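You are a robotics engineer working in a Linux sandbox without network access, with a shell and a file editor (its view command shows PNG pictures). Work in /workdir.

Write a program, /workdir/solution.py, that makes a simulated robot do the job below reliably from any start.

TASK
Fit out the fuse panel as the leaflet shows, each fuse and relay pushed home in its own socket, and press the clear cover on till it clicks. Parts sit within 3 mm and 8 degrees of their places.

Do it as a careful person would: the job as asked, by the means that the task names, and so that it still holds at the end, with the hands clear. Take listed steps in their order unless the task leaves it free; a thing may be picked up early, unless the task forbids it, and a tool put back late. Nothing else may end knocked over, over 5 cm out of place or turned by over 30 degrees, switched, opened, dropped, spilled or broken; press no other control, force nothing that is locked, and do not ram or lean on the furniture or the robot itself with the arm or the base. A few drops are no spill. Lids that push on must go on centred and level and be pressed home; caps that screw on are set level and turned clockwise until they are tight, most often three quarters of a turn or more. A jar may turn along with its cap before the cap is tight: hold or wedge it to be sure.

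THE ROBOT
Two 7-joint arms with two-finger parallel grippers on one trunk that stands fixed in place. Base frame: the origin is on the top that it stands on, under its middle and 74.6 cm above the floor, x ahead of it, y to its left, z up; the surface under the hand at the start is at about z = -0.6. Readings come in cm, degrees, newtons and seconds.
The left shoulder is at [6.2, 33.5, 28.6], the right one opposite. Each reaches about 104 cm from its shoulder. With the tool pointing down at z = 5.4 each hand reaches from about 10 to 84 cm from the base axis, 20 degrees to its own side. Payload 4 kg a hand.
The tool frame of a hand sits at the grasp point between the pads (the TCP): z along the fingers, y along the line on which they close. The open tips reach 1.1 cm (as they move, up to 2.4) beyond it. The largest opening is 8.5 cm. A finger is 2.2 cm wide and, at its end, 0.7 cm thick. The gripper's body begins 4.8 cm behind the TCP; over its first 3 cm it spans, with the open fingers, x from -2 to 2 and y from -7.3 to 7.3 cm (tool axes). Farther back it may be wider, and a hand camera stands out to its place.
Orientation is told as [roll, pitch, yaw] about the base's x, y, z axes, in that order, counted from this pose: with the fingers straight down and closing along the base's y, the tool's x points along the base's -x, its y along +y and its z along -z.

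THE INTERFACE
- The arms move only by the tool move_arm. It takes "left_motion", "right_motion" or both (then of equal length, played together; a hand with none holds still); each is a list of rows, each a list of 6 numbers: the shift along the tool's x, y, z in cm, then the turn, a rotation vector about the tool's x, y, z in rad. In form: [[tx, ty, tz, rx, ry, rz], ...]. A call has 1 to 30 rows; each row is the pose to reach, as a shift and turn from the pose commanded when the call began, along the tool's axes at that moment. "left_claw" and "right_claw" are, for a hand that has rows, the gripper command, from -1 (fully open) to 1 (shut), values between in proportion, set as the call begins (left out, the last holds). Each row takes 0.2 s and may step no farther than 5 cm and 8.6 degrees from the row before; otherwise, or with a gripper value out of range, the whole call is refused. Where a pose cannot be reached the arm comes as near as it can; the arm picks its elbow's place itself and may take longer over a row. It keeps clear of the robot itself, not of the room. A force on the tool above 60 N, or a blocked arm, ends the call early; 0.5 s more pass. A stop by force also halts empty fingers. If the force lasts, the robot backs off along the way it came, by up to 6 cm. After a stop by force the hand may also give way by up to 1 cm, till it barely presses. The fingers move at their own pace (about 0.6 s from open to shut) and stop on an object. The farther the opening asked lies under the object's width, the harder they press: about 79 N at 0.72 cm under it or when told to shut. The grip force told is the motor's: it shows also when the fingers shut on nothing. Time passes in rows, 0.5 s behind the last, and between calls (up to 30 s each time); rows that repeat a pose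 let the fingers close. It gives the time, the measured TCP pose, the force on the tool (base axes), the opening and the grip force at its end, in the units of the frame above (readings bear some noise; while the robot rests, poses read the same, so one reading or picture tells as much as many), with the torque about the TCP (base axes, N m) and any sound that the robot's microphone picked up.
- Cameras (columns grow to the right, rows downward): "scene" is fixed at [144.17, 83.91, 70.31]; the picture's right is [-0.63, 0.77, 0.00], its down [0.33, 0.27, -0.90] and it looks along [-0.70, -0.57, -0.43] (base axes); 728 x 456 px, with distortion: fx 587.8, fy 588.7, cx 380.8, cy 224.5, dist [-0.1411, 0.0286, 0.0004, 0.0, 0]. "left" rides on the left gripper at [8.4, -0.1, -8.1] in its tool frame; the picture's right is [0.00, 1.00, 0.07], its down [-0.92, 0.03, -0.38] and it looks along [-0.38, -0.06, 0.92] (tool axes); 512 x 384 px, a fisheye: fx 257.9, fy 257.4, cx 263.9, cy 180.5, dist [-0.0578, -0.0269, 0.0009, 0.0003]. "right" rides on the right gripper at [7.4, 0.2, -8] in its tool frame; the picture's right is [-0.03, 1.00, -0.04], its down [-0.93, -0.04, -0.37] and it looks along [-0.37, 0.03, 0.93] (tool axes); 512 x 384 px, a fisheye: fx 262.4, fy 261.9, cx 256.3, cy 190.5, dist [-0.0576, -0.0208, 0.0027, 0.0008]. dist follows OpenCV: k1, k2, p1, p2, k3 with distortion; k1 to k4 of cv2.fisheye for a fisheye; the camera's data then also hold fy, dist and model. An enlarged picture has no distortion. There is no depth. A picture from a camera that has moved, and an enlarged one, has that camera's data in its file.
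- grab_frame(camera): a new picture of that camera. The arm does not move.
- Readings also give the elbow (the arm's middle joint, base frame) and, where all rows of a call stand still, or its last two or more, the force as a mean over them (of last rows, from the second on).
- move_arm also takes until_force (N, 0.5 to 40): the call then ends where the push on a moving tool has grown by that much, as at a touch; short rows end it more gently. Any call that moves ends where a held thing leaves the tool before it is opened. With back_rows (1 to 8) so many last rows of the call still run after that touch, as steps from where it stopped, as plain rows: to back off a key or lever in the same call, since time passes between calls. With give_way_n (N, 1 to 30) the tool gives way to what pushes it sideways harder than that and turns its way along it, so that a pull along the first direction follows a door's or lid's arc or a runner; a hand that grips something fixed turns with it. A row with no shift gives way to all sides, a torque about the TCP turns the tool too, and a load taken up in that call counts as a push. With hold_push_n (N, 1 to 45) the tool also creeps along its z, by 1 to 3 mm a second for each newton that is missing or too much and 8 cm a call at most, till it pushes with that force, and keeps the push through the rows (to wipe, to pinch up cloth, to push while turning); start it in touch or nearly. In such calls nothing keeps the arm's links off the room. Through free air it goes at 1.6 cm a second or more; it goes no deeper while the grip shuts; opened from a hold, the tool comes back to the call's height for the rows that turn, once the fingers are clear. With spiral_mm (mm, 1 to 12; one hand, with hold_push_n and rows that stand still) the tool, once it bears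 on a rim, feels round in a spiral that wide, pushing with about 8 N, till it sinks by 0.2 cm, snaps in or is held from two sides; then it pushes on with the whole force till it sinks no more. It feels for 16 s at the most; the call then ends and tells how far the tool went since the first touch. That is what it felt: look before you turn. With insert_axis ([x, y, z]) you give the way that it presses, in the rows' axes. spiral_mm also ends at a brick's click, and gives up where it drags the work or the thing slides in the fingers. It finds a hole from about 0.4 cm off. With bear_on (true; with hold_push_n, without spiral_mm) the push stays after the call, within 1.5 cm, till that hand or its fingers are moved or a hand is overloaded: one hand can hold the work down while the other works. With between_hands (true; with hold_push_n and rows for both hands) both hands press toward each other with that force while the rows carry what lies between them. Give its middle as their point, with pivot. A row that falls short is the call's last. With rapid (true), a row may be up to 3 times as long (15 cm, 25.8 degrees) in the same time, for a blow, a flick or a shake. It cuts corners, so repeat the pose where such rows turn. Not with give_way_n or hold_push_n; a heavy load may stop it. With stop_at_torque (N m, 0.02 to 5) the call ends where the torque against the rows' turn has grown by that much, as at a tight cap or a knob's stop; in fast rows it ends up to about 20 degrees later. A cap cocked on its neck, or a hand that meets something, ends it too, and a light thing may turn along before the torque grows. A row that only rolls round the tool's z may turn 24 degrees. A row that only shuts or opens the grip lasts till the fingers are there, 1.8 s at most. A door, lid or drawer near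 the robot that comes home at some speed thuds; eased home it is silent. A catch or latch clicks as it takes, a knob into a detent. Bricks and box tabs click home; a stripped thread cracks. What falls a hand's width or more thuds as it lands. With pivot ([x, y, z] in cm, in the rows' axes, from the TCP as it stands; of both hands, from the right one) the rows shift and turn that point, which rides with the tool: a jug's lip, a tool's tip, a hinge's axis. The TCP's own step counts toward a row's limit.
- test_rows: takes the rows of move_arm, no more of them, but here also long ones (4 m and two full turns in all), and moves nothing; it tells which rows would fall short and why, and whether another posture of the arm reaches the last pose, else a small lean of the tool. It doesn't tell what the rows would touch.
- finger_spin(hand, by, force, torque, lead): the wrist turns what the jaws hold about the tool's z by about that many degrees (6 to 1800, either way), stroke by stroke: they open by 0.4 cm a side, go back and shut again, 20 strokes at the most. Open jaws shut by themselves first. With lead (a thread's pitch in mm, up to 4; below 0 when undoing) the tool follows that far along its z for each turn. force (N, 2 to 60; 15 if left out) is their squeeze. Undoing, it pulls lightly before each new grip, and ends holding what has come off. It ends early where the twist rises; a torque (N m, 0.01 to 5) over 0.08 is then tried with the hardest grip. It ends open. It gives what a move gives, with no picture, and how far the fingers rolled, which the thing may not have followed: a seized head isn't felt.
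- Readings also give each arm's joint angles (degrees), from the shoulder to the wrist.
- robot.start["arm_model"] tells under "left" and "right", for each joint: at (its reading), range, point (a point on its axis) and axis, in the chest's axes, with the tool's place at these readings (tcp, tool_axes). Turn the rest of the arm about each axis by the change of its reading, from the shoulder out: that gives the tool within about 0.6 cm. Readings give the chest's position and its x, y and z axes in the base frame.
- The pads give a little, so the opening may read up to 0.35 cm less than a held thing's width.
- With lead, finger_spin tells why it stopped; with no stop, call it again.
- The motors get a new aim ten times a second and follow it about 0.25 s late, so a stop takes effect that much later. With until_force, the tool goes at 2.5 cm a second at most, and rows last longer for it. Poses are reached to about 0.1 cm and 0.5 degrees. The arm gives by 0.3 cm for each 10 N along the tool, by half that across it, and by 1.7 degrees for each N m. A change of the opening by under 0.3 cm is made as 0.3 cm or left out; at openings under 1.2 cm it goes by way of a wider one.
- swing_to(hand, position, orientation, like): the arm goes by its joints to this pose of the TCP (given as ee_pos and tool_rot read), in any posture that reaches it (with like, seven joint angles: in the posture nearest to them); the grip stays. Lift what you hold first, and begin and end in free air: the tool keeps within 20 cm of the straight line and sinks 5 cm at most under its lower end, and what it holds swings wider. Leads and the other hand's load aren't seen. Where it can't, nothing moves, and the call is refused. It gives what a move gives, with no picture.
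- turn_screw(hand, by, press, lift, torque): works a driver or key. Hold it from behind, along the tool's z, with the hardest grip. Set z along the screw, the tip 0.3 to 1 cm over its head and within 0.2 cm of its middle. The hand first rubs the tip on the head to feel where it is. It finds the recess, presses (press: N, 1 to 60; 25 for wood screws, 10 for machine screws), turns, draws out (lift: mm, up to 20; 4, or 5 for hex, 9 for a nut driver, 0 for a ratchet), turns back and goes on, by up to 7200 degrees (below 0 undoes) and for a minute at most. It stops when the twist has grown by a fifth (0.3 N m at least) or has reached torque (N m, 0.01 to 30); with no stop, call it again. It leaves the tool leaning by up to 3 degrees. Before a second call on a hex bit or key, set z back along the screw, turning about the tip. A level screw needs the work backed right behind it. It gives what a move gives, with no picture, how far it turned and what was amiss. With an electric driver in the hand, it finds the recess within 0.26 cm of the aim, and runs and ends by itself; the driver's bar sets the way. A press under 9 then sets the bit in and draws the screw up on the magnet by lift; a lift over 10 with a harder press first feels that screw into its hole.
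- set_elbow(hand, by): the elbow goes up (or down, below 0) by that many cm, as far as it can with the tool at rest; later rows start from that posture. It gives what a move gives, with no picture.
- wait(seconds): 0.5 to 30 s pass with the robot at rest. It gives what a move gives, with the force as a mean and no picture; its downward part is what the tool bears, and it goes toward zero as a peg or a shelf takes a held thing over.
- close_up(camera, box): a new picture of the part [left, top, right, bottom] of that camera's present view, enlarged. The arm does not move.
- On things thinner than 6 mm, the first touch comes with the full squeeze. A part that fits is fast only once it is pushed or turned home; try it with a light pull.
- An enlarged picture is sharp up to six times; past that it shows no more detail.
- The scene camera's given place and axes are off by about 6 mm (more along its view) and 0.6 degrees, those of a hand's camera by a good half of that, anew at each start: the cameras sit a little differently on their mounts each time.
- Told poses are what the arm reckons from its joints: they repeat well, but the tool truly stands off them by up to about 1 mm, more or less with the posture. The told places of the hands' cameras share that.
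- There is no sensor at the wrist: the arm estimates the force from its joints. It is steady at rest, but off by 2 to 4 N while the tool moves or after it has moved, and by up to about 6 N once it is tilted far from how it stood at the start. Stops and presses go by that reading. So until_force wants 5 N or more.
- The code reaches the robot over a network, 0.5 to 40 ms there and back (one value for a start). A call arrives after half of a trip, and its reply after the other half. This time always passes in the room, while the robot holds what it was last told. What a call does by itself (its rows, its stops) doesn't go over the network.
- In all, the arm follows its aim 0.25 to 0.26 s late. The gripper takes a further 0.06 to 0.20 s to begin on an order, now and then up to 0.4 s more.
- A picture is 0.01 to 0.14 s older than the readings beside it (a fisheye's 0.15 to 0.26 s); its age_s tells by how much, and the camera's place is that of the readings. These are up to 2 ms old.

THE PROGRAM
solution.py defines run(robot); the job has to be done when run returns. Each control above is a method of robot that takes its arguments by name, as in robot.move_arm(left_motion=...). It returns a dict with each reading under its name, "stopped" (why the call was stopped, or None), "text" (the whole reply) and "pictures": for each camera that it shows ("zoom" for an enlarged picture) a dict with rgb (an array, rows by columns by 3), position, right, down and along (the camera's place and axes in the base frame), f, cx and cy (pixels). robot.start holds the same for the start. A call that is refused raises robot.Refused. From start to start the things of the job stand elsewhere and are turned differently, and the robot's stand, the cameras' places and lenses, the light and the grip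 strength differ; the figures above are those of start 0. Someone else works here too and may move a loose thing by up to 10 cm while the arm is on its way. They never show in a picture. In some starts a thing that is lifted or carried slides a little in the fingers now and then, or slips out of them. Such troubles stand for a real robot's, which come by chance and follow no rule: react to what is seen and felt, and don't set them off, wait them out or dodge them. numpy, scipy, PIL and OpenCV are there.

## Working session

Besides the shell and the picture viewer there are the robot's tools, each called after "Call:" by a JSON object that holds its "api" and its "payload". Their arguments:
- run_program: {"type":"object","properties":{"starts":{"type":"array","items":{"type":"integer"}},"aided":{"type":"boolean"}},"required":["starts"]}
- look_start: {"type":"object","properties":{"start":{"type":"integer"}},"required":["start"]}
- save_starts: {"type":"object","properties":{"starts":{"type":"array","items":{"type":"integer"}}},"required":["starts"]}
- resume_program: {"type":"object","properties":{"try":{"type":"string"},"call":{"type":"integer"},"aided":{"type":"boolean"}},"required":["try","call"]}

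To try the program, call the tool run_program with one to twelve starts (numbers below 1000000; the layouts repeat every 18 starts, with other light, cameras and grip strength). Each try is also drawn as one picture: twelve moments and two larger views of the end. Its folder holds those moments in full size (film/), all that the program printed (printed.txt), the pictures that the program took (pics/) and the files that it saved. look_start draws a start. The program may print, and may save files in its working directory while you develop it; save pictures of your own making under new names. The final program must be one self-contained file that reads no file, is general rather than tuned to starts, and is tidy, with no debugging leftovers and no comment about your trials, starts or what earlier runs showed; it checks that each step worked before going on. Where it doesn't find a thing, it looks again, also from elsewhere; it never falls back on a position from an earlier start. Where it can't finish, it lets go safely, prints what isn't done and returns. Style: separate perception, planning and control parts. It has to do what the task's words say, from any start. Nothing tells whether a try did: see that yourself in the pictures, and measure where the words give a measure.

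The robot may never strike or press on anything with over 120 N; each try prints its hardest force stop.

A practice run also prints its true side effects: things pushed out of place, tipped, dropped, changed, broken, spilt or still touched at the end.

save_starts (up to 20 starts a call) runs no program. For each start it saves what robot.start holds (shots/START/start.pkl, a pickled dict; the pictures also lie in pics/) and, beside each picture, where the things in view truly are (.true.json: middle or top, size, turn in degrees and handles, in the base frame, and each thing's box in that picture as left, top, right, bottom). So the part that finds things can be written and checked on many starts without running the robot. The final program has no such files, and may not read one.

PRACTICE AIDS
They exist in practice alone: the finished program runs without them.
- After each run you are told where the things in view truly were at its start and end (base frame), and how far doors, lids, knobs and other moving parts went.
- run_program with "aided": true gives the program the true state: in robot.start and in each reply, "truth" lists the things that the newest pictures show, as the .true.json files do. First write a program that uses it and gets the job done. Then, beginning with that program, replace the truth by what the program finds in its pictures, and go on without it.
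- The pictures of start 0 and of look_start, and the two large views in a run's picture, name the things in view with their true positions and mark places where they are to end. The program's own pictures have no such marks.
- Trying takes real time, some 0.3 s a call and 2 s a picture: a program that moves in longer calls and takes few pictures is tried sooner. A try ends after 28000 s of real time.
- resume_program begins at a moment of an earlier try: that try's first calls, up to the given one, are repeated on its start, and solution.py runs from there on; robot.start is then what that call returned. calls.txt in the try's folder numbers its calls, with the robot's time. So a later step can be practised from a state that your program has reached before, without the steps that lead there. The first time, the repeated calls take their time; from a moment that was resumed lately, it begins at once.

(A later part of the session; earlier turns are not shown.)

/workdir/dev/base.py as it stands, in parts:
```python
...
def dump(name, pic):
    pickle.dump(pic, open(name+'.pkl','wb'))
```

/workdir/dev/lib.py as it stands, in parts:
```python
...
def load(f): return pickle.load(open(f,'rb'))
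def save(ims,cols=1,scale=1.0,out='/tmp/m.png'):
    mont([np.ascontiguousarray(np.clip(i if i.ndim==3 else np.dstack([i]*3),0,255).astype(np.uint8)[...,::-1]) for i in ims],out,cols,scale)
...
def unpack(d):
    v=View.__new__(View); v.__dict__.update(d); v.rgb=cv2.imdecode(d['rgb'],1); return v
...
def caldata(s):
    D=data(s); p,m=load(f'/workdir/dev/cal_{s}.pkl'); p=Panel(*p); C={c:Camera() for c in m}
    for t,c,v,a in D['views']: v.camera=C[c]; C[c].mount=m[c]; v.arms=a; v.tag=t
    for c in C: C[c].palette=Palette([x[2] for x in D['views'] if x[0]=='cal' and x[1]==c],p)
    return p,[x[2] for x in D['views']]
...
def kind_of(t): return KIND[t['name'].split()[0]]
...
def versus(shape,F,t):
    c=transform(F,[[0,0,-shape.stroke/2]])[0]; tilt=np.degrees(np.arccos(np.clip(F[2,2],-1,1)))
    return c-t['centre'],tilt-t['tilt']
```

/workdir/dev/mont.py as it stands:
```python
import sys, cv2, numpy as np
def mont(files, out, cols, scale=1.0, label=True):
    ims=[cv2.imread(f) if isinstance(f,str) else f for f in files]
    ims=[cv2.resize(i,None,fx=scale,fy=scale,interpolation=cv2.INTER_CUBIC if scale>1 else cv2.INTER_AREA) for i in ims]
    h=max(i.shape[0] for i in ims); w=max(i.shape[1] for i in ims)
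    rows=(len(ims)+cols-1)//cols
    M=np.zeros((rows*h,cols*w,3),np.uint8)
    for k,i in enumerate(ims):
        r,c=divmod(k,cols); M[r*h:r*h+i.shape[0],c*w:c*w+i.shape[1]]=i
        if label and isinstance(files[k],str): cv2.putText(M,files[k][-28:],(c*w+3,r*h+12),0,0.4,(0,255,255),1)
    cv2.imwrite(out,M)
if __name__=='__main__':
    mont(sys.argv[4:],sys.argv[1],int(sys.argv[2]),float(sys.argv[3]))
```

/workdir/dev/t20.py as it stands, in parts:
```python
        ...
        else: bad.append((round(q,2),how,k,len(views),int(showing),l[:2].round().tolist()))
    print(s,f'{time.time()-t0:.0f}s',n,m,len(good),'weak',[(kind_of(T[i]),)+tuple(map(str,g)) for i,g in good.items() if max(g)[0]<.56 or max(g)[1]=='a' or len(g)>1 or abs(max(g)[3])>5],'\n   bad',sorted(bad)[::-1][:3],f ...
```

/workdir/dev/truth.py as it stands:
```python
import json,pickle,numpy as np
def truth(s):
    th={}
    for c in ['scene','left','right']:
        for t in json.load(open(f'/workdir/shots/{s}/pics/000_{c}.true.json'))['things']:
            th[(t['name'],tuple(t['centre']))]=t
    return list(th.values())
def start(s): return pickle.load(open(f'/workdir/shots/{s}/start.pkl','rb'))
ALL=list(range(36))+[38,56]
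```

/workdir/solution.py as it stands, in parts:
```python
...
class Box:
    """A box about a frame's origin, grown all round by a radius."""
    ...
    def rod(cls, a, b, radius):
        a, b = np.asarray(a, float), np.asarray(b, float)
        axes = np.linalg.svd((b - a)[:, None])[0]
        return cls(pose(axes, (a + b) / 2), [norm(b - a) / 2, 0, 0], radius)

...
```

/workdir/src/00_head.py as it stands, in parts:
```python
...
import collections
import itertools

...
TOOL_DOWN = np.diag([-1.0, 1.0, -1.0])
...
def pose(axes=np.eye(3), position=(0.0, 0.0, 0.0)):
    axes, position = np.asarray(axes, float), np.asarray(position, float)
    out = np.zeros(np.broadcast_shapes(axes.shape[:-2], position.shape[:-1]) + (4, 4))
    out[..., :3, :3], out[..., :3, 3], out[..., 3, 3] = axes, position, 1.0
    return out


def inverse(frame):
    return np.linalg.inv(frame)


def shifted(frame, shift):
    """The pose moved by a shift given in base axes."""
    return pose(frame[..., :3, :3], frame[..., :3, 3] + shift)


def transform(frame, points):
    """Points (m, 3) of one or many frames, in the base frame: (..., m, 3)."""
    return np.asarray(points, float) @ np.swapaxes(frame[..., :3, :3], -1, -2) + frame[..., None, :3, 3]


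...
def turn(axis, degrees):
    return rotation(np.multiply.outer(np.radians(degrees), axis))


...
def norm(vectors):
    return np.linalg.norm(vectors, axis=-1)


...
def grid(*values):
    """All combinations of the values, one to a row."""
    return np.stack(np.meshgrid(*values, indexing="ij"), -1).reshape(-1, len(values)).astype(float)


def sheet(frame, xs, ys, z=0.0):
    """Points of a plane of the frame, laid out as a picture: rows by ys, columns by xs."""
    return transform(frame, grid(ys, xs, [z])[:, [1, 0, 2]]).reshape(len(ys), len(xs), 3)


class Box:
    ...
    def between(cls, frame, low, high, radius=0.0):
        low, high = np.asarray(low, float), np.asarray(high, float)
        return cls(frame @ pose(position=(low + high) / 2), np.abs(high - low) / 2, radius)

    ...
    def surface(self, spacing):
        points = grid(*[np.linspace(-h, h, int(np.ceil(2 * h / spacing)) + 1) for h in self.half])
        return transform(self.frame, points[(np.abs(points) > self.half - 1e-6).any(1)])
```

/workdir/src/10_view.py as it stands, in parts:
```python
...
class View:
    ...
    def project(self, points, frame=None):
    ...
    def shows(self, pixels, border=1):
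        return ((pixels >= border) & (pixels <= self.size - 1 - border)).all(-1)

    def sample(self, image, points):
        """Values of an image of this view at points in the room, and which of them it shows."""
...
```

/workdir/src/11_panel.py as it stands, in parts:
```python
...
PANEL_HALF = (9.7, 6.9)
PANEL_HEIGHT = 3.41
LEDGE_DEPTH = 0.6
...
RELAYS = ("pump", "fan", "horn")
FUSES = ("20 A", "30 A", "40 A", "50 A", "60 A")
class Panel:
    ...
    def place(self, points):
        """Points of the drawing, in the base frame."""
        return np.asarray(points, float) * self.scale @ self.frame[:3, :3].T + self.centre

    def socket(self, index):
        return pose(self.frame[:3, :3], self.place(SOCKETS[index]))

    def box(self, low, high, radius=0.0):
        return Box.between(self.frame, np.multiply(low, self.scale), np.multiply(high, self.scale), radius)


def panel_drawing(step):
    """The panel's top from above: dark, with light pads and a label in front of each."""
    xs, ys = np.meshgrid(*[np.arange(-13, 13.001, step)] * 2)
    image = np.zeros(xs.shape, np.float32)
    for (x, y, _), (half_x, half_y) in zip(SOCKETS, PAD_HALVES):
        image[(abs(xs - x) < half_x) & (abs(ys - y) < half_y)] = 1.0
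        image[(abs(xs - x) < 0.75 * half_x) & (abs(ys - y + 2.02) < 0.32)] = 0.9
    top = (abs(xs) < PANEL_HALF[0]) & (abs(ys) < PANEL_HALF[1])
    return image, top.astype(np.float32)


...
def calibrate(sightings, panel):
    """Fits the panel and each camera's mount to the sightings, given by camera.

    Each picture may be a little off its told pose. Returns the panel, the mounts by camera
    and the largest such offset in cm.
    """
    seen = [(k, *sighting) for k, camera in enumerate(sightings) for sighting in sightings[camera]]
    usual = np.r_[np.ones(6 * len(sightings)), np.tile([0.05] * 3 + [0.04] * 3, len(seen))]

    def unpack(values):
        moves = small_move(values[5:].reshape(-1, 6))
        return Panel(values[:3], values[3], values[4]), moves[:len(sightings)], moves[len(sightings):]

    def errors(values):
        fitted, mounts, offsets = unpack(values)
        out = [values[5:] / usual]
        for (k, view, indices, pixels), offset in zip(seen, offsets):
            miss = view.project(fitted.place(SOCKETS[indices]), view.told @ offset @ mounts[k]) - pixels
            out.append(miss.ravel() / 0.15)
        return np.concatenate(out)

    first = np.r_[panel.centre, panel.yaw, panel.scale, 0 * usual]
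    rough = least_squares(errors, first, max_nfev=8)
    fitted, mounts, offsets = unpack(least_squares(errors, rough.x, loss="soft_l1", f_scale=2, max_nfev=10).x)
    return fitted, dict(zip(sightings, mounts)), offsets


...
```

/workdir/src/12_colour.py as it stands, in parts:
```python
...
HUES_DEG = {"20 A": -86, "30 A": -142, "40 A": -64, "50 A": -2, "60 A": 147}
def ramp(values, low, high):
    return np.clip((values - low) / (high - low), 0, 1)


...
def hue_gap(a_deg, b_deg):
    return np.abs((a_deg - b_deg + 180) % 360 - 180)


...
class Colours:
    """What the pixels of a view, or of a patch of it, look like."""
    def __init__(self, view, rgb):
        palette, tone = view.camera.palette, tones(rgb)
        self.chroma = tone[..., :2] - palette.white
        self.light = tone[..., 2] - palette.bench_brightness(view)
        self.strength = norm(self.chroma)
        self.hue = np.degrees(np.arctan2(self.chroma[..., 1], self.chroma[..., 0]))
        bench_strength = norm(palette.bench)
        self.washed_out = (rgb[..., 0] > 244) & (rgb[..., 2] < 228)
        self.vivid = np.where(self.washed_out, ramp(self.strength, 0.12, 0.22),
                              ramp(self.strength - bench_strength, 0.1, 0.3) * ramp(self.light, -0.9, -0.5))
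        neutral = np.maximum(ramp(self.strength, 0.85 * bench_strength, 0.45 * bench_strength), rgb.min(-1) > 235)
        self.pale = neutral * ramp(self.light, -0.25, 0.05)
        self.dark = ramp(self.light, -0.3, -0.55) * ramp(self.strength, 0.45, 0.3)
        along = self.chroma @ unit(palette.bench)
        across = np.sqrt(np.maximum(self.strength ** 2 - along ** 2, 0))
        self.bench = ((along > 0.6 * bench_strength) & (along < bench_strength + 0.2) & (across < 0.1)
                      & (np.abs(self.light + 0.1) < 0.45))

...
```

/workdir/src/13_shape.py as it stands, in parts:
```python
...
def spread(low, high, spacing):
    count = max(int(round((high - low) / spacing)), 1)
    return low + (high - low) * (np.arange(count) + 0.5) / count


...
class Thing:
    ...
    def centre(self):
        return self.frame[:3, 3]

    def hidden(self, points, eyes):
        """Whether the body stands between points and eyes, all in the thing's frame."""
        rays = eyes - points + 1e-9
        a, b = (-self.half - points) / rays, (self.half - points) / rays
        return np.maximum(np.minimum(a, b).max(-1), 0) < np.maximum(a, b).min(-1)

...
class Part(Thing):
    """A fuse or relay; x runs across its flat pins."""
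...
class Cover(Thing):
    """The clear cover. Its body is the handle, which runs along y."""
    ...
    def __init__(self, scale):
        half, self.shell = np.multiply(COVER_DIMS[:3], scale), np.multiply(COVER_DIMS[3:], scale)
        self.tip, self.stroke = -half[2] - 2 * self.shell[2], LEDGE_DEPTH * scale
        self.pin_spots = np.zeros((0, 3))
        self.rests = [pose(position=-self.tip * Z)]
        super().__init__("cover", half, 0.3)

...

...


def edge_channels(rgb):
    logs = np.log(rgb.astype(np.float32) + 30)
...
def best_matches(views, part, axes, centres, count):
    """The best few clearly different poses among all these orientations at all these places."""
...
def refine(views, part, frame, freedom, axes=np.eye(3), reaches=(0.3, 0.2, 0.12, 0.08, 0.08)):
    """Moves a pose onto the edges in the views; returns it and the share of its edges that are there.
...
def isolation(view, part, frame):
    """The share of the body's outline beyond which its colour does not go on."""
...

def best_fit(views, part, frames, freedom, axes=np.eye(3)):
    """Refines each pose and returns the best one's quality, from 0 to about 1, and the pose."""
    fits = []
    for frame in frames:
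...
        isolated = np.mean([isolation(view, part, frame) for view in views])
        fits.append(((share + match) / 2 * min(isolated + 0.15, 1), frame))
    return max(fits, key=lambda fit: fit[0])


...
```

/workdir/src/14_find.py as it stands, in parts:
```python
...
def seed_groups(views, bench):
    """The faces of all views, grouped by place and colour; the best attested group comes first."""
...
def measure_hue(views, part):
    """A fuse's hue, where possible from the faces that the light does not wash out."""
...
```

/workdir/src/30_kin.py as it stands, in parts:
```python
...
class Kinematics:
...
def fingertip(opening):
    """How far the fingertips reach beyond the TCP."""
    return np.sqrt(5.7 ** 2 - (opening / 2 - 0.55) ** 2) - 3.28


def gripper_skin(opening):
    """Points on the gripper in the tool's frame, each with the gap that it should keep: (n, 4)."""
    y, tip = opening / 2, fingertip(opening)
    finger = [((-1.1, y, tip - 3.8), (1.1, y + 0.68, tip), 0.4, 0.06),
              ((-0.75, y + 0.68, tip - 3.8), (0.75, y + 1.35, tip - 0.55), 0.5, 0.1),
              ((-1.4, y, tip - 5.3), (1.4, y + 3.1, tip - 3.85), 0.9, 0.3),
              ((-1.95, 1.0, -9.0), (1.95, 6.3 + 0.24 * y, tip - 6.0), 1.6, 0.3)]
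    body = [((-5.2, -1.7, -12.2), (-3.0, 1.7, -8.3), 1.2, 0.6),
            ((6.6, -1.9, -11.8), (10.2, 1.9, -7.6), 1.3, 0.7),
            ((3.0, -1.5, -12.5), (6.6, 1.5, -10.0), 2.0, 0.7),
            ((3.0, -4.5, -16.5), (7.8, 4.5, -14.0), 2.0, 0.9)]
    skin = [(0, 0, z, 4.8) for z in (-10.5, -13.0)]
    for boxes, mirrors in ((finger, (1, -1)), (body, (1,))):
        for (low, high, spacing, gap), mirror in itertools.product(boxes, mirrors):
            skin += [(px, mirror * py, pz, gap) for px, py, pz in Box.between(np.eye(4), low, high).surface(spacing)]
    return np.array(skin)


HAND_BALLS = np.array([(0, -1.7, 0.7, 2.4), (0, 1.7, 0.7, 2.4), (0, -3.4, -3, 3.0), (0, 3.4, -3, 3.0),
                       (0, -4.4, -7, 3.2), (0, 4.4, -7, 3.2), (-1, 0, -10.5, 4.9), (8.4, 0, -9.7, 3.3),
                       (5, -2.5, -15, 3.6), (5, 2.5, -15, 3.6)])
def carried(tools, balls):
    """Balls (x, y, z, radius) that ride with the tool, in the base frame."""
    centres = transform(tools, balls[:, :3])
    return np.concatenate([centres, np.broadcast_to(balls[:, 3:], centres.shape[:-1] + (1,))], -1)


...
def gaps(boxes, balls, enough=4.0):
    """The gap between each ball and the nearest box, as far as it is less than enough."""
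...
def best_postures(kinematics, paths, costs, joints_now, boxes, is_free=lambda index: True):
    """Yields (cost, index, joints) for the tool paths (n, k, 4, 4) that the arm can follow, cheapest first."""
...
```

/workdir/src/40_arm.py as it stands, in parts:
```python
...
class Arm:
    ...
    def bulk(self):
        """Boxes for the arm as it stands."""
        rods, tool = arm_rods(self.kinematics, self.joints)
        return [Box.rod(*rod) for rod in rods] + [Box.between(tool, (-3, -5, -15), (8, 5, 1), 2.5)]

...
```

```bash
cd /workdir; python - <<'E'
s=open('src/13_shape.py').read()
s=s.replace("np.multiply(COVER_DIMS[:3], scale), np.multiply(COVER_DIMS[3:], scale)","np.multiply((0.69, 3.0, 0.85), scale), np.multiply((7.32, 10.12, 1.95), scale)")
s=s.replace("COVER_DIMS = np.array([0.7, 3.0, 0.8, 7.3, 10.1, 1.95])\n\n\n","")
s=s.replace('''    def hidden(self''','''    def skin(self):
        """Points on the surface, in the thing's frame."""
        return np.vstack([box.surface(self.radius / 6) for box in self.boxes(np.eye(4))])

    def hidden(self''')
a=s.index('def best_fit(')
s=s[:a]+'''def best_fit(views, part, frames, freedom, axes=np.eye(3), solids=()):
    """Refines each pose and returns the best one's quality, from 0 to about 1, and the pose."""
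    fits = []
    for frame in frames:
        frame, share = refine(views, part, frame, freedom, axes)
        (match, _), = best_matches(views, part, frame[None, :3, :3], frame[None, :3, 3], 1)
        isolated = np.mean([isolation(view, part, frame) for view in views])
        overlap = -min([solid.distance(transform(frame, part.skin())).min() for solid in solids], default=0)
        fits.append(((share + match) / 2 * min(isolated + 0.15, 1) * ramp(overlap, 1.2, 0.25), frame))
    return max(fits, key=lambda fit: fit[0])


def all_orientations(step_deg=13):
    """Evenly spread orientations, without the half turn about z that leaves a part the same."""
    count = int(41253 / step_deg ** 2)
    tilts = turn(Z, 137.508 * np.arange(count)) @ turn(Y, np.degrees(np.arccos(np.linspace(1, -1, count))))
    return (tilts[:, None] @ turn(Z, spread(0, 180, step_deg))).reshape(-1, 3, 3)


def fit_lying(views, part, spot, panel, reach=1.2):
    """The best pose of a thing that lies squarely on the bench near a spot."""
    steps, frames = np.arange(-reach, reach + 0.01, 0.125), []
    yaws = turn(Z, spread(0, 360, min(6, 30 / part.radius)))
    for rest in part.rests:
        centres = grid(spot[0] + steps, spot[1] + steps, [panel.bench + rest[2, 3]])
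        frames += [frame for _, frame in best_matches(views, part, yaws @ rest[:3, :3], centres, 2)]
    return best_fit(views, part, frames, (1, 1, 0.004, 0.1, 0.1, 20), solids=panel.boxes())


def fit_anyhow(views, part, spot, panel, reach=1.4):
    """The best pose of a part that may stand or lean in any way near a spot."""
    offsets = grid(*[np.arange(-reach, reach + 0.01, 0.2)] * 3)
    matches = best_matches(views, part, all_orientations(), spot + offsets[norm(offsets) < 1.15 * reach], 10)
    return best_fit(views, part, [frame for _, frame in matches], (1, 1, 0.5, 20, 20, 20), solids=panel.boxes())
'''
open('src/13_shape.py','w').write(s)
s=open('src/11_panel.py').read()
a=s.index('    def box(self'); b=s.index('def panel_drawing')
s=s[:a]+'''    def boxes(self):
        """The block with the sockets, its ledge, base plate, bolts and cable."""
        blocks = [((0, 0), PANEL_HALF, 0), ((0, 0), (10.1, 7.3), -LEDGE_DEPTH), ((0, 0), (12.15, 8.0), -2.62)]
        blocks += [(bolt, (0.55, 0.55), -2.05) for bolt in grid((-11.25, 11.25), (-7.05, 7.05))]
        cable = self.place([(-6, 7, -1.6), (-6, 9, -1.7), (-2, 10.8, -2.7), (4.6, 10.8, -2.75)])
        return [Box.between(self.frame, np.r_[np.subtract(middle, half), -PANEL_HEIGHT] * self.scale,
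                            np.r_[np.add(middle, half), top] * self.scale) for middle, half, top in blocks
                ] + [Box.rod(a, b, 0.65 * self.scale) for a, b in zip(cable, cable[1:])]


'''+s[b:]
s=s.replace('''Returns the panel, the mounts by camera
    and the largest such offset in cm.''','''Returns the panel and the mounts by camera.''').replace("    fitted, mounts, offsets = unpack(least_squares","    fitted, mounts, _ = unpack(least_squares").replace("dict(zip(sightings, mounts)), offsets","dict(zip(sightings, mounts))")
open('src/11_panel.py','w').write(s)
E
cat >> src/14_find.py <<'E'


def find_things(views, panel, known=()):
    """All that looks like a part or the cover in the views, other than the known things."""
    found = []
    for group in seed_groups(views, panel.bench):
        spot, kind = np.mean([face.spot for face in group], 0), group[0].kind
        showing = list(dict.fromkeys(face.view for face in group))
        on_panel = panel.boxes()[0].distance(spot - 2 * Z) < 0.3 or panel.boxes()[0].distance(spot) < 0.3
        explained = any(norm(spot - thing.centre) < 2.3 and thing.quality > 0.5 for thing in [*found, *known])
        if on_panel or explained or len(showing) < 0.3 * sum(view.shows(view.project(spot), 25) for view in views):
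            continue
        thing = Cover(panel.scale) if kind == "cover" else Part(kind, panel.scale, group[0].hue)
        thing.quality, thing.frame = fit_lying(showing[:3], thing, spot, panel)
        if thing.quality < 0.56 and kind != "cover" and len(showing) > 1:
            quality, frame = fit_anyhow(showing[:3], thing, spot + 0.4 * Z, panel)
            if quality > thing.quality:
                thing.quality, thing.frame = quality, frame
        if thing.quality > 0.4:
            thing.hue = measure_hue(showing, thing)
            found.append(thing)
    return found


def choose_parts(candidates, kinds):
    """Picks the best candidate for each of the kinds, as far as there is one, and names it so."""
    distinct = []
    for thing in sorted(candidates, key=lambda thing: -thing.quality):
        if thing.quality > 0.4 and all(norm(thing.centre - other.centre) > 1.9 for other in distinct):
            distinct.append(thing)

    def merit(thing, kind, cast_deg):
        if thing.is_fuse and kind in FUSES:
            return thing.quality * max(1 - (hue_gap(thing.hue, HUES_DEG[kind] + cast_deg) / 40) ** 2, 0)
        return thing.quality * (thing.kind == kind or {thing.kind, kind} == {"pump", "horn"})

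    choices = []
    for cast_deg in range(-15, 16, 5):
        merits = np.reshape([merit(thing, kind, cast_deg) for thing in distinct for kind in kinds], (-1, len(kinds)))
        rows, columns = linear_sum_assignment(-merits)
        choices.append((merits[rows, columns].sum(), [(r, c) for r, c in zip(rows, columns) if merits[r, c] > 0.3]))
    pairs = max(choices)[1]
    for row, column in pairs:
        distinct[row].kind = kinds[column]
    return [distinct[row] for row, _ in pairs]
E
cat > src/15_bench.py <<'E'
# ======================================================================================
# Perception: what else stands on the bench
# ======================================================================================

RACK_HEIGHT = 1.65


def share_of_views(views, masks, points):
    """For each point, the share of the views that show it in which it lies in their mask."""
    values, shown = zip(*(view.sample(np.float32(mask), points) for view, mask in zip(views, masks)))
    return np.sum(np.multiply(values, shown), 0) / np.maximum(np.sum(shown, 0), 1)


def footprints(boxes, points, margin):
    """Which points of a level sheet have one of the boxes near them or up to 4 cm above."""
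    balls = np.concatenate([points, np.full(points.shape[:-1] + (1,), margin)], -1)
    return np.any([gaps(boxes, balls + [0, 0, lift, 0]) < 0 for lift in (0, 2, 4)], 0)


def find_racks(views, panel, solids):
    """Boxes for the low wooden racks."""
    cell = 0.25
    height = RACK_HEIGHT * panel.scale
    xs, ys = np.arange(-55, 55, cell), np.arange(-35, 35, cell)
    level = pose(panel.frame[:3, :3], [*panel.centre[:2], panel.bench])
    points = sheet(level, xs, ys, height)
    wood = share_of_views(views, [Colours(view, view.rgb).wood for view in views], points) > 0.6
    wood[wood] = ~footprints(solids, points[wood], 0.9)
    wood = ndimage.binary_opening(ndimage.binary_closing(wood, np.ones((4, 4))), np.ones((4, 4)))
    racks = []
    for outline in cv2.findContours(np.uint8(wood), cv2.RETR_EXTERNAL, cv2.CHAIN_APPROX_SIMPLE)[0]:
        middle, size, yaw_deg = cv2.minAreaRect(np.float32(outline * cell + [xs[0], ys[0]]))
        if 30 < np.prod(size) < 400 and cv2.contourArea(outline) * cell ** 2 > 0.7 * np.prod(size):
            racks.append(Box(level @ pose(turn(Z, yaw_deg), [*middle, 0]), [*np.add(size, cell) / 2, height]))
    return racks


class Relief:
    """Stands in for all that has no model: where the bench is not seen, something solid is assumed.

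    It is taken to rise steeply from its rim; a large pale thing is a leaflet that leans back from its foot.
    """
    CELL, HIGHEST = 0.6, 24.0

    def __init__(self, views, panel, solids):
        xs, ys, zs = (np.arange(low, high, self.CELL) for low, high in ((-75, 75), (-60, 60), (0, 34)))
        level = pose(panel.frame[:3, :3], [*panel.centre[:2], panel.bench])
        self.to_cells = inverse(level @ pose(self.CELL * np.eye(3), [xs[0], ys[0], 0]))
        points = sheet(level, xs, ys)
        colours = [Colours(view, cv2.GaussianBlur(view.rgb, (0, 0), 1.5)) for view in views]
        taken = share_of_views(views, [c.bench for c in colours], points) < 0.15
        taken = ~ndimage.binary_opening(~taken, np.ones((3, 3)))
        taken[taken] = ~footprints(solids, points[taken], 2.0)
        taken = ndimage.binary_opening(taken, np.ones((2, 2)))
        depths = ndimage.distance_transform_edt(taken)
        leaflets = taken & (share_of_views(views, [c.pale for c in colours], points) > 0.5)
        leaflets = ndimage.binary_opening(ndimage.binary_closing(leaflets, np.ones((12, 12))) & taken, np.ones((12, 12)))
        behind = ndimage.maximum_filter1d(leaflets, 51, axis=0, origin=25).cumsum(0)
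        behind *= np.diff(behind, axis=0, prepend=0)
        depths = np.maximum(depths, ndimage.maximum_filter1d(behind, 7, axis=1))
        self.heights = np.where(depths > 0, np.minimum(1.0 + 1.8 * self.CELL * depths, self.HIGHEST), -1)
        self.field = np.float32(ndimage.distance_transform_edt(zs > self.heights.T[..., None]) - 0.5) * self.CELL

    def distance(self, points):
        cells = transform(self.to_cells, np.reshape(points, (-1, 3)))
        return ndimage.map_coordinates(self.field, cells.T, order=1, mode="nearest").reshape(np.shape(points)[:-1])


def robot_stand(shoulders):
    """Boxes for the arms' columns and feet, and for the mast between them."""
    boxes = [Box.rod((0, 0, 0), (0, 0, 6), 6.5), Box.between(np.eye(4), (-13, -3, 8), (6, 3, 11)), Box.rod((0, 0, 10), (-16, 0, 70), 2.5)]
    for shoulder in shoulders:
        foot = shoulder * [1, 1, 0]
        boxes += [Box.rod(foot, shoulder, 5.2), Box(pose(position=foot - Z), [5.5, 5.5, 1.6])]
    return boxes
E
python - <<'E'
s=open('/workdir/src/12_colour.py').read().replace("        along = self.chroma @","        self.wood = (hue_gap(self.hue, -55) < 35) & (self.strength > 0.13) & (self.light > -0.45)\n        along = self.chroma @");open('/workdir/src/12_colour.py','w').write(s)
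E
cd dev; cat > t24.py <<'E'
from lib import *
L=[l+' A' for l in '50 20 30 60 40 20 30 40 20 50 30 60'.split()]+'pump fan horn fan cover'.split()
ims=[]
for s in map(int,sys.argv[2:]):
    p,V=caldata(s); W=[v for v in V if v.tag=='wide']; T=truth(s); t0=time.time()
    C=find_things(W,p); P=choose_parts(C,L); o=[]; t1=time.time()
    for q in P:
        if q.kind=='cover': continue
        t=min(T,key=lambda t:norm(q.centre-t['centre'])); d,dt=versus(q,q.frame,t)
        if norm(d)>.3 or abs(dt)>5 or (q.kind!=kind_of(t) and {q.kind,kind_of(t)}!={'pump','horn'}): o.append(f'{q.kind}/{kind_of(t)} q{q.quality:.2f} d{norm(d):.2f} t{dt:.0f}')
    S=p.boxes()+[b for q in P for b in q.boxes(q.frame)]+robot_stand([Kinematics(start(s),a).shoulder for a in('left','right')]); R=find_racks(W,p,S); rel=Relief(W,p,S+R)
    print(s,len(C),len(P),o,[r.half[:2].round(1).tolist() for r in R],f'{t1-t0:.0f}s {time.time()-t1:.0f}s',flush=True)
    pickle.dump((P,R,rel),open(f'scene_{s}.pkl','wb'))
    level=pose(p.frame[:3,:3],[*p.centre[:2],p.bench]); G=sheet(level,np.arange(-75,75,.3),np.arange(-60,60,.3)); M=[]
    for v in W:
        o,m=v.sample(v.rgb,G); o=o.astype(np.float32); o[~m]=np.nan; M.append(o)
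    im=np.nan_to_num(np.nanmedian(M,0)); H=cv2.resize(rel.heights,im.shape[1::-1],interpolation=0)
    for h,c in ((0,(255,0,0)),(12,(255,255,0)),(23,(0,0,255))): m=H>h; im[m&~ndimage.binary_erosion(m)]=c
    for r in R: m=r.distance(G)<0; im[m&~ndimage.binary_erosion(m)]=(255,0,255)
    ims.append(im[::-1])
save(ims,3,out=sys.argv[1])
E
export OMP_NUM_THREADS=1; (python -W ignore t24.py /tmp/m1.png 18 1 20 3 4 5 > /tmp/a.txt &  python -W ignore t24.py /tmp/m2.png 6 7 8 27 10 15 16 > /tmp/b.txt; wait); cat /tmp/a.txt /tmp/b.txt
```

```text
18 23 17 ['pump/horn q0.54 d0.38 t13'] [[2.1, 10.1], [7.8, 6.9]] 21s 2s
1 24 17 [] [[2.1, 9.8], [7.5, 6.6]] 22s 2s
20 24 17 [] [[2.2, 10.1], [7.9, 7.0]] 14s 2s
3 32 17 [] [[2.1, 10.0], [7.8, 6.9]] 14s 2s
4 23 17 [] [[2.2, 10.4], [7.0, 8.0]] 28s 2s
5 22 17 ['30 A/30 A q0.56 d0.53 t0'] [[2.1, 9.9], [7.6, 6.8]] 17s 2s
6 24 17 [] [[2.2, 9.9], [7.5, 6.6]] 20s 2s
7 23 17 [] [[2.0, 9.8], [7.5, 6.6]] 16s 2s
8 25 17 [] [[2.1, 9.6], [7.5, 6.5]] 25s 2s
27 26 17 ['50 A/50 A q0.60 d0.28 t-9', 'horn/horn q0.58 d0.58 t0', '20 A/20 A q0.55 d0.18 t-6'] [[2.1, 10.0], [7.9, 6.9]] 16s 2s
10 28 17 ['fan/fan q0.64 d0.48 t-18'] [[2.1, 10.1], [7.8, 6.8]] 22s 2s
15 23 17 ['20 A/20 A q0.60 d0.47 t25'] [[2.1, 10.1], [7.9, 6.9]] 18s 2s
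16 20 17 ['30 A/30 A q0.60 d0.17 t-23'] [[2.0, 9.6], [7.5, 6.6]] 10s 2s
```

View /tmp/m1.png

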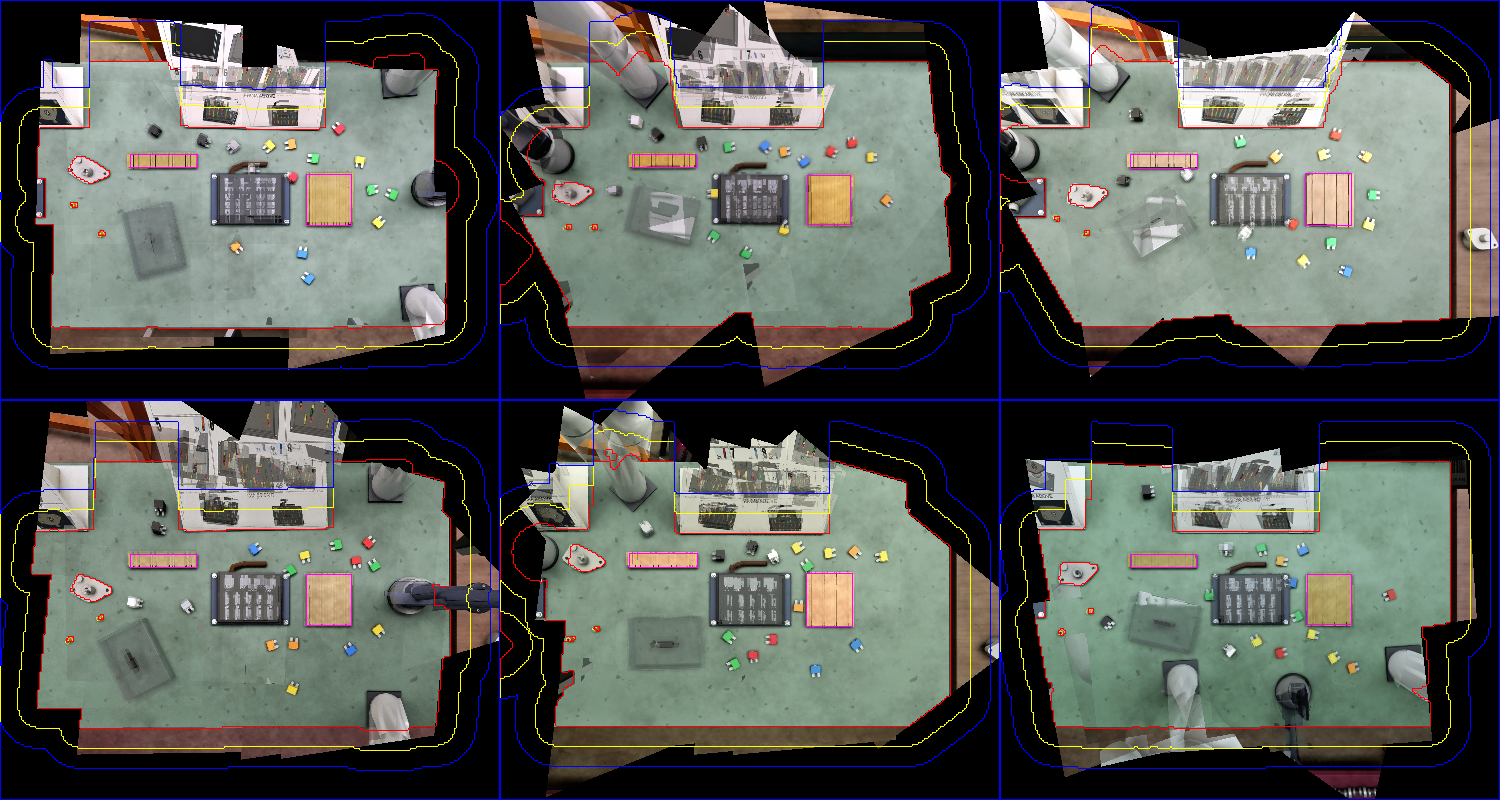

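```bash
cd /workdir; cat > src/32_grasp.py <<'E'
# ======================================================================================
# Planning: how to take a thing and where to put it
# ======================================================================================

Transfer = collections.namedtuple("Transfer", "cost arm thing skew grip width opening joints targets")
LIFT = 9.0
RELEASE_GAP = 0.4


def both_ways_round(frames):
    """The poses, and the same poses turned by half a turn about their z, which leaves a thing the same."""
    frames = np.reshape(frames, (-1, 4, 4))
    return np.vstack([frames, frames @ pose(turn(Z, 180))])


def backed_off(tools, distance):
    return tools @ pose(position=-distance * Z)


def pick_path(tools):
    """Arriving, looking, gripping and lifted: (..., 4, 4, 4)."""
    hover = backed_off(tools, 7.0)
    return np.stack([shifted(hover, 4 * Z), hover, tools, shifted(tools, LIFT * Z)], -3)


def place_path(tools):
    return np.stack([shifted(tools, LIFT * Z), tools], -3)


def grip_ways(thing, frame, inserting):
    """The ways to close the fingers on two sides of a thing: tool poses in its frame, widths and costs.

    For inserting, the fingers have to point more or less along the pins.
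    """
    spans = [(X, 2 * thing.half[0], 0.0, 0.0), (Y, 2 * thing.half[1], 0.0, 6.0 * (thing.kind == "cover"))]
    if thing.kind != "cover":
        spans.append((Z, thing.half[2] - thing.tip, -thing.stroke / 2, 8.0))
    ways, widths, costs = [], [], []
    for (axis, width, middle, cost), way in itertools.product(spans, (1, -1)):
        for along in turn(axis, np.arange(0, 360, 5)) @ np.roll(axis, 1):
            axes = np.stack([np.cross(way * axis, along), way * axis, along], -1)
            ways.append(pose(axes, middle * Z - fingertip(width) * along))
            widths.append(width)
            costs.append(cost)
    ways, widths = np.array(ways), np.array(widths)
    camera_up, slant, pointing_up = (frame @ ways)[:, 2, :3].T
    tilt, lean = np.degrees(np.arccos(np.clip([-pointing_up, -ways[:, 2, 2]], -1, 1)))
    costs = costs + 0.04 * tilt + (np.maximum(tilt - 50, 0) / 7) ** 2 + inserting * 0.17 * lean
    good = (tilt < 67) & (np.abs(slant) < 0.5) & (camera_up > -0.6) & (lean < (47 if inserting else 181))
    return ways[good], widths[good], costs[good]


def grips_along(thing, way, width):
    """Shifts one way of gripping over the thing's sides: the tool poses that hold well, and their costs."""
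    if abs(way[2, 1]) > 0.5:
        touches = np.array([(x, y + t, 0) for x, y in thing.pins for t in spread(-thing.pin_half, thing.pin_half, 0.1)])
        area = 0.06
    else:
        touches = grid(*[[0] if abs(closing) > 0.5 else spread(-h, h, 0.1) for h, closing in zip(thing.half, way[:3, 1])])
        area = 0.01
    across, along = (touches @ way[:3, [0, 2]]).T
    shifts = grid(np.arange(-1.8, 1.81, 0.2), [0], np.arange(along.min() + 0.3, min(along.max(), along.min() + 3.2) + 0.4, 0.07))
    held = (np.abs(across - shifts[:, :1]) < 1.1) & (along < shifts[:, 2:])
    good = held.sum(1) * area > 0.28
    held, shifts = held[good], shifts[good]
    off_middle = norm(held @ touches * [1, 1, 0.4]) / held.sum(1)
    return way @ pose(position=shifts), 2 / (held.sum(1) * area) + 1.5 * off_middle + 0.1 * np.abs(shifts[:, 0])


def clearance(tools, openings, boxes, depth=np.inf):
    """How much room the gripper has at each pose, or its part within a depth from the fingertips."""
    skin = np.vstack([gripper_skin(round(opening, 1)) for opening in openings])
    skin = skin[skin[:, 2] > skin[:, 2].max() - depth]
    return gaps(boxes, carried(tools, skin), 1.0).min(-1)


def is_clear(path, openings, boxes):
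    """Whether the gripper passes along a path of poses that have the same orientation."""
    shares = np.array([0, 0.15, 0.5, 0.85, 1])[:, None, None, None]
    return clearance(path[:-1] + shares * np.diff(path, axis=0), openings, boxes).min() > 0


def roomy_grips(grips, costs, frame, path_of, openings, boxes):
    """Those of the grips for which there is room at a pose of the thing, best first, with new costs."""
    room = clearance(frame @ grips, openings, boxes, 1.5)
    grips, costs = grips[room > 0], (costs + 2.5 * np.maximum(0.3 - room, 0))[room > 0]
    order = costs.argsort()
    for rank in (0, 1, 2, 4, 8, 16, 32, 64, 128):
        if rank < len(order) and is_clear(path_of(frame @ grips[order[rank]]), openings, boxes):
            return grips[order[rank:]], costs[order[rank:]]
    return grips[:0], costs[:0]


def plan_transfer(arm, thing, targets, boxes, inserting, skew_deg=0.0):
    """The best way for an arm to take a thing and bring it into one of the target poses, or None.

    With a skew the fingers come askew by that angle, and turn the thing as they close.
    """
    skew = inverse(thing.frame) @ pose(turn(Z, skew_deg) @ thing.frame[:3, :3], thing.centre)
    frame = thing.frame @ skew
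    ways, widths, way_costs = grip_ways(thing, frame, inserting)
    at_pick, at_both, plans = {}, {}, []

    def can_pick(k):
        for spare in (2.6,) if skew_deg else (1.3, 0.6):
            grips, costs = roomy_grips(*grips_along(thing, ways[k], widths[k]), frame, pick_path, widths[k] + [0, spare], boxes)
            if len(grips):
                at_pick[k] = grips, costs + 2.0 * (spare < 1), widths[k] + spare
                return True
        return False

    def can_place(k, target):
        at_both[k, target] = roomy_grips(*at_pick[k][:2], targets[target], place_path, widths[k] + [0, RELEASE_GAP], boxes)
        return len(at_both[k, target][0]) > 0

    picks = best_postures(arm.kinematics, pick_path(frame @ ways), way_costs, arm.joints, boxes, can_pick)
    for pick_cost, k, joints in itertools.islice(picks, 25):
        places = best_postures(arm.kinematics, place_path(targets @ ways[k]), np.zeros(len(targets)), joints[-1], boxes,
                               functools.partial(can_place, k))
        for place_cost, target, _ in itertools.islice(places, 1):
            grips, costs = at_both[k, target]
            plans.append(Transfer(pick_cost + place_cost + costs[0], arm, thing, skew, grips[0], widths[k], at_pick[k][2],
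                                  joints[0], targets))
        if len(plans) == 3:
            break
    return min(plans, key=lambda plan: plan.cost, default=None)


def plan_placing(arm, grip, width, targets, boxes):
    """The best of the target poses for a thing that is in the hand, with the posture above it, or None."""
    paths = place_path(targets @ grip)
    places = best_postures(arm.kinematics, paths, np.zeros(len(paths)), arm.joints, boxes,
                           lambda k: is_clear(shifted(paths[k], 0.4 * Z), [width], boxes))
    return next(((targets[k], joints[0]) for _, k, joints in places), None)


def handy_poses(thing, carrier, fitter, panel, clutter):
    """Free places on the bench where one arm can lay a thing down so that another can take it for inserting."""
    spots = panel.place(grid(range(-45, 46, 4), range(-30, 31, 4), [-PANEL_HEIGHT]))
    spots = spots[gaps(clutter, np.c_[spots, np.full(len(spots), thing.radius + 2.0)]) > 0]
    reaches = np.array([norm((spots - arm.kinematics.shoulder)[:, :2]) for arm in (carrier, fitter)])
    spot_costs = 0.08 * norm(spots - thing.centre) + 0.05 * norm(spots - panel.centre)
    spot_costs += 0.5 * np.maximum(np.abs(reaches - [[50], [60]]) - 18, 0).sum(0)
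    frames, tools, costs = [], [], []
    for rest in thing.rests:
        ways, _, way_costs = grip_ways(thing, rest, True)
        for k in spot_costs.argsort()[:24]:
            frames += list(pose(turn(Z, np.arange(0, 360, 30)), spots[k]) @ rest)
            tools += list(shifted(frames[-12:] @ ways[way_costs.argmin()], 0.5 * Z))
            costs += [spot_costs[k]] * 12
    paths = pick_path(np.reshape(tools, (-1, 4, 4)))
    handy = best_postures(fitter.kinematics, paths[:, ::2], costs, None, clutter,
                          lambda k: gaps(clutter, carried(paths[k], HAND_BALLS)).min() > 0.5)
    return both_ways_round([frames[k] for _, k, _ in itertools.islice(handy, 14)])
E
python - <<'E'
s=open('/workdir/src/00_head.py').read().replace('import itertools','import functools\nimport itertools'); open('/workdir/src/00_head.py','w').write(s)
s=open('/workdir/src/30_kin.py').read().replace('def gripper_skin','@functools.cache\ndef gripper_skin'); open('/workdir/src/30_kin.py','w').write(s)
s=open('/workdir/src/32_grasp.py').read().replace("widths[k] + [0, spare]","[widths[k], widths[k] + spare]").replace("widths[k] + [0, RELEASE_GAP]","[widths[k], widths[k] + RELEASE_GAP]").replace("def grips_along(thing, way, width)","def grips_along(thing, way)").replace("ways[k], widths[k]), frame","ways[k]), frame"); open('/workdir/src/32_grasp.py','w').write(s)
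s=open('/workdir/src/13_shape.py').read().replace('''    def skin(self''','''    def seat(self, socket, depth):
        """The pose in which the thing has entered a socket by a depth; at its full stroke it is home."""
        return socket @ pose(position=(-self.tip - depth) * Z)

    def skin(self'''); open('/workdir/src/13_shape.py','w').write(s)
E
cd dev; cat > t25.py <<'E'
from lib import *
L=[l+' A' for l in '50 20 30 60 40 20 30 40 20 50 30 60'.split()]+'pump fan horn fan cover'.split()
class R: pass
for s in map(int,sys.argv[1:]):
    p=Panel(*load(f'cal_{s}.pkl')[0]); P,racks,rel=load(f'scene_{s}.pkl'); r=R(); r.start=start(s); arms=[Arm(r,a) for a in('left','right')]
    stand=robot_stand([a.kinematics.shoulder for a in arms]); bench=Box.between(np.eye(4),(-200,-200,-9),(200,200,p.bench+.05))
    for a in arms:
        T=pose(turn(Z,np.arange(0,360,30))@TOOL_DOWN,[22,60*np.sign(a.kinematics.shoulder[1]),42]); a.joints=next(best_postures(a.kinematics,T[:,None],np.zeros(12),a.joints,stand))[2][0]
    def clutter(a,t): return stand+p.boxes()+racks+[rel]+[b for q in P if q is not t for b in q.boxes(q.frame)]+[b for o in arms if o is not a for b in o.bulk()]
    todo=list(P); o=[]; t0=time.time()
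    for i in sorted(range(17),key=lambda i:(RELAYS+FUSES+('cover',)).index(L[i])):
        t=[q for q in todo if q.kind==L[i]][0]; todo.remove(t); S=p.socket(i) if i<16 else p.frame@pose(turn(Z,90)); T=both_ways_round(t.seat(S,.6*t.stroke)); txt=L[i][:3].strip()+':'; t1=time.time()
        def d(pl): return f"{pl.arm.side[0]}{'xyz'[abs(pl.grip[:3,1]).argmax()]}{np.degrees(np.arccos(min(1,-(t.frame@pl.grip)[2,2]))):.0f}/c{pl.cost:.0f}"
        for k in range(3):
            pl=None
            for a,sk in itertools.product(arms,(0,)):
                B=clutter(a,t); pl=plan_transfer(a,t,T,B+[bench],True)
                if pl: txt+='I'+d(pl); break
                H=handy_poses(t,a,arms[0],p,clutter(arms[0],t)); pl=plan_transfer(a,t,H,B+[bench],False,sk)
                if pl: txt+='R'+d(pl); t.frame=plan_placing(a,pl.grip,pl.width,H,B+[bench])[0]; break
            if pl is None: txt+='FAIL'+str(t.centre.round()); break
            if pl.targets is T: break
        o.append(txt+(f'({time.time()-t1:.0f}s)' if time.time()-t1>4 else '')); t.frame=t.seat(S,t.stroke)
    print(s,f'{time.time()-t0:.0f}s',' '.join(o),flush=True)
E
export OMP_NUM_THREADS=1; (timeout 550 python t25.py 18 20 5 > /tmp/a.txt 2>&1 &  timeout 550 python t25.py 1 27 16 > /tmp/b.txt 2>&1; wait); cat /tmp/a.txt /tmp/b.txt
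```

```text
18 21s pum:Ily13/c5 fan:Ily50/c15 fan:Rly25/c7Ily50/c15 hor:Rly20/c14Ily50/c14(4s) 20:Rly0/c7Ily55/c20 20:Ily60/c19 20:Rly0/c5Ily55/c19 30:Ily55/c19 30:Ily45/c21 30:Rly20/c10Ily55/c18 40:Rly5/c5Ily55/c22 40:Rly0/c7Ily55/c20 50:Ily55/c30 50:Rly11/c6Ily55/c21 60:Rly0/c6Ily50/c20 60:Ily45/c21 cov:Ily25/c16
20 31s pum:Ily34/c14 fan:Rlz40/c18Ily50/c15(5s) fan:Ily50/c19 hor:Ily45/c28 20:Rlz45/c21Ily55/c19 20:Ily45/c19 20:Ily50/c20 30:Rly10/c6Ily55/c20 30:Ily55/c28 30:Ily45/c18 40:Rly0/c5Ily55/c20(5s) 40:Rly25/c9Ily55/c20 50:Rly5/c9Ily55/c20 50:Rly11/c9Ily55/c20 60:Rly45/c12Ily55/c20 60:Rly0/c8Ily55/c20(6s) cov:Ilx0/c3
5 52s pum:Rlz35/c17Ily50/c16(6s) fan:Ily45/c21 fan:Ily45/c18 hor:Rly5/c6Ily55/c17 20:Rly30/c14Ily55/c20(5s) 20:Rlz0/c15Ily55/c19 20:Rly0/c6Ily55/c19 30:Ily45/c38 30:Rly10/c8Ily55/c20(4s) 30:Rlz30/c21Ily50/c20 40:Rly10/c8Ily50/c22 40:Rly0/c5Ily50/c22(6s) 50:Rlz10/c19Ily60/c23(13s) 50:Rly0/c8Ily50/c21 60:Rly2/c9Ily50/c22 60:Ily55/c20 cov:Ilx35/c15
1 33s pum:Rlz45/c19Ily50/c14(8s) fan:Rly45/c8Ily55/c18 fan:Rly20/c5Ily55/c17 hor:Ily45/c19 20:Rly8/c6Ily50/c20 20:Rly4/c5Ily45/c19 20:Ily55/c20 30:Rly0/c5Ily50/c24(4s) 30:Rly0/c5Ily55/c18 30:Rly5/c7Ily55/c19 40:Ily55/c21 40:Rly0/c6Ily60/c20 50:Rly5/c7Ily55/c22 50:Rly0/c5Rly0/c5Ily60/c21 60:Rly0/c5Ily60/c21 60:Rly0/c8Ily60/c22 cov:Ilx0/c3
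27 25s pum:Rly5/c3Ily55/c16 fan:Rly10/c5Ily55/c17(4s) fan:Rly0/c5Ily50/c17 hor:Rly20/c7Ily55/c17 20:Ily60/c26 20:Ily55/c22 20:Ily12/c14 30:Rly10/c7Ily55/c20 30:Ily50/c22 30:Ily55/c21 40:Rly0/c5Ily55/c20 40:Rly0/c5Ily55/c20 50:Rly0/c5Ily55/c23 50:Rly0/c5Ily55/c19 60:Rly0/c6Ily55/c20 60:Rly25/c9Ily55/c19 cov:Ilx40/c14
16 29s pum:Ily45/c16 fan:Rly30/c11Ily55/c18 fan:Rlz11/c16Ily50/c15 hor:Ily50/c16 20:Rly25/c11Ily55/c20 20:Rly0/c9Ily50/c19 20:Ily45/c21 30:Rly0/c6Ily55/c21 30:Ily55/c20 30:Ily23/c8(4s) 40:Rly0/c5Rly0/c4Ily60/c24(5s) 40:Rly0/c5Rly0/c4Rly0/c4 50:Rly0/c5Rly0/c4Rly0/c4 50:Rly0/c8Ily60/c26 60:Rly15/c9Rly0/c4Rly0/c4 60:Ily50/c22 cov:Ily40/c19
```

```bash
cd /workdir/dev; cat > t26.py <<'E'
from lib import *
k=Kinematics(start(18),'left'); print(k.shoulder,k.upper,k.fore,k.hand,[(t['name'],t['centre']) for t in truth(18) if 'fan' in t['name']])
for sc in (.92,.99):
  p=Panel([0,0,3.2],0,sc); P=[Part('20 A' if i<12 else 'fan',sc,0) for i in range(16)]
  bench=Box.between(np.eye(4),(-200,-200,-9),(200,200,p.bench+.05))
  for i in (2,8,13):
    t=P[i]; t.frame=pose(position=(30,0,p.bench))@t.rests[0]; B=p.boxes()+[bench]+[b for j,q in enumerate(P) if j!=i for b in q.boxes(q.seat(p.socket(j),q.stroke))]
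    for share in (.6,.45):
      o=[]
      for w,wd,c in zip(*grip_ways(t,t.frame,True)):
        g,cs=roomy_grips(*grips_along(t,w),t.frame,pick_path,[wd,wd+1.3],B); S=t.seat(p.socket(i),share*t.stroke)
        g2,cs2=roomy_grips(g,cs,S,place_path,[wd,wd+.4],B) if len(g) else (g,cs)
        def area(g):
            if not len(g): return 0
            q=transform(inverse(g[0]),grid(spread(-t.half[0],t.half[0],.05),[0],spread(-t.half[2],t.half[2],.05))); return ((abs(q[:,0])<1.1)&(q[:,2]<fingertip(wd))).sum()*.0025
        o.append(f"{np.degrees(np.arccos(-(t.frame@w)[2,2])):.0f}: {len(g)}/{len(g2)} a{area(g):.2f}/{area(g2):.2f}")
      print(sc,i,share,o)
E
python t26.py
```

```text
[ 6.01  33.002 28.57 ] 42.07693562465286 31.44199890958068 30.959977790697472 [('fan relay', [80.4, -24.5, 0.5]), ('fan relay', [65.9, -19.9, 0.5])]
0.92 2 0.6 ['65: 33/3 a0.68/0.41', '60: 30/3 a0.61/0.45', '55: 24/0 a0.56/0.00', '50: 20/0 a0.52/0.00', '45: 23/0 a0.48/0.00']
0.92 2 0.45 ['65: 33/8 a0.68/0.55', '60: 30/5 a0.61/0.46', '55: 24/6 a0.56/0.48', '50: 20/4 a0.52/0.38', '45: 23/0 a0.48/0.00']
0.92 8 0.6 ['65: 33/3 a0.68/0.41', '60: 30/3 a0.61/0.45', '55: 24/0 a0.56/0.00', '50: 20/0 a0.52/0.00', '45: 23/0 a0.48/0.00']
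0.92 8 0.45 ['65: 33/8 a0.68/0.55', '60: 30/5 a0.61/0.46', '55: 24/6 a0.56/0.48', '50: 20/4 a0.52/0.38', '45: 23/0 a0.48/0.00']
0.92 13 0.6 ['65: 321/202 a3.14/2.94', '60: 326/195 a2.96/2.78', '55: 323/184 a2.77/2.77', '50: 329/182 a2.76/2.61', '45: 337/182 a2.75/2.75']
0.92 13 0.45 ['65: 321/221 a3.14/2.94', '60: 326/214 a2.96/2.78', '55: 323/203 a2.77/2.77', '50: 329/198 a2.76/2.76', '45: 337/199 a2.75/2.75']
0.99 2 0.6 ['65: 45/9 a0.78/0.52', '60: 40/8 a0.71/0.55', '55: 34/7 a0.65/0.53', '50: 30/5 a0.62/0.43', '45: 34/4 a0.60/0.34']
0.99 2 0.45 ['65: 45/14 a0.78/0.58', '60: 40/11 a0.71/0.55', '55: 34/9 a0.65/0.53', '50: 30/9 a0.62/0.58', '45: 34/11 a0.60/0.49']
0.99 8 0.6 ['65: 45/9 a0.78/0.52', '60: 40/8 a0.71/0.55', '55: 34/7 a0.65/0.53', '50: 30/5 a0.62/0.43', '45: 34/4 a0.60/0.34']
0.99 8 0.45 ['65: 45/14 a0.78/0.58', '60: 40/11 a0.71/0.55', '55: 34/9 a0.65/0.53', '50: 30/9 a0.62/0.58', '45: 34/11 a0.60/0.49']
0.99 13 0.6 ['65: 373/258 a3.65/3.52', '60: 382/250 a3.48/3.19', '55: 377/240 a3.44/3.16', '50: 381/233 a3.43/3.31', '45: 390/235 a3.28/3.28']
0.99 13 0.45 ['65: 373/276 a3.65/3.65', '60: 382/269 a3.48/3.48', '55: 377/261 a3.44/3.44', '50: 381/254 a3.43/3.31', '45: 390/256 a3.28/3.28']
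```

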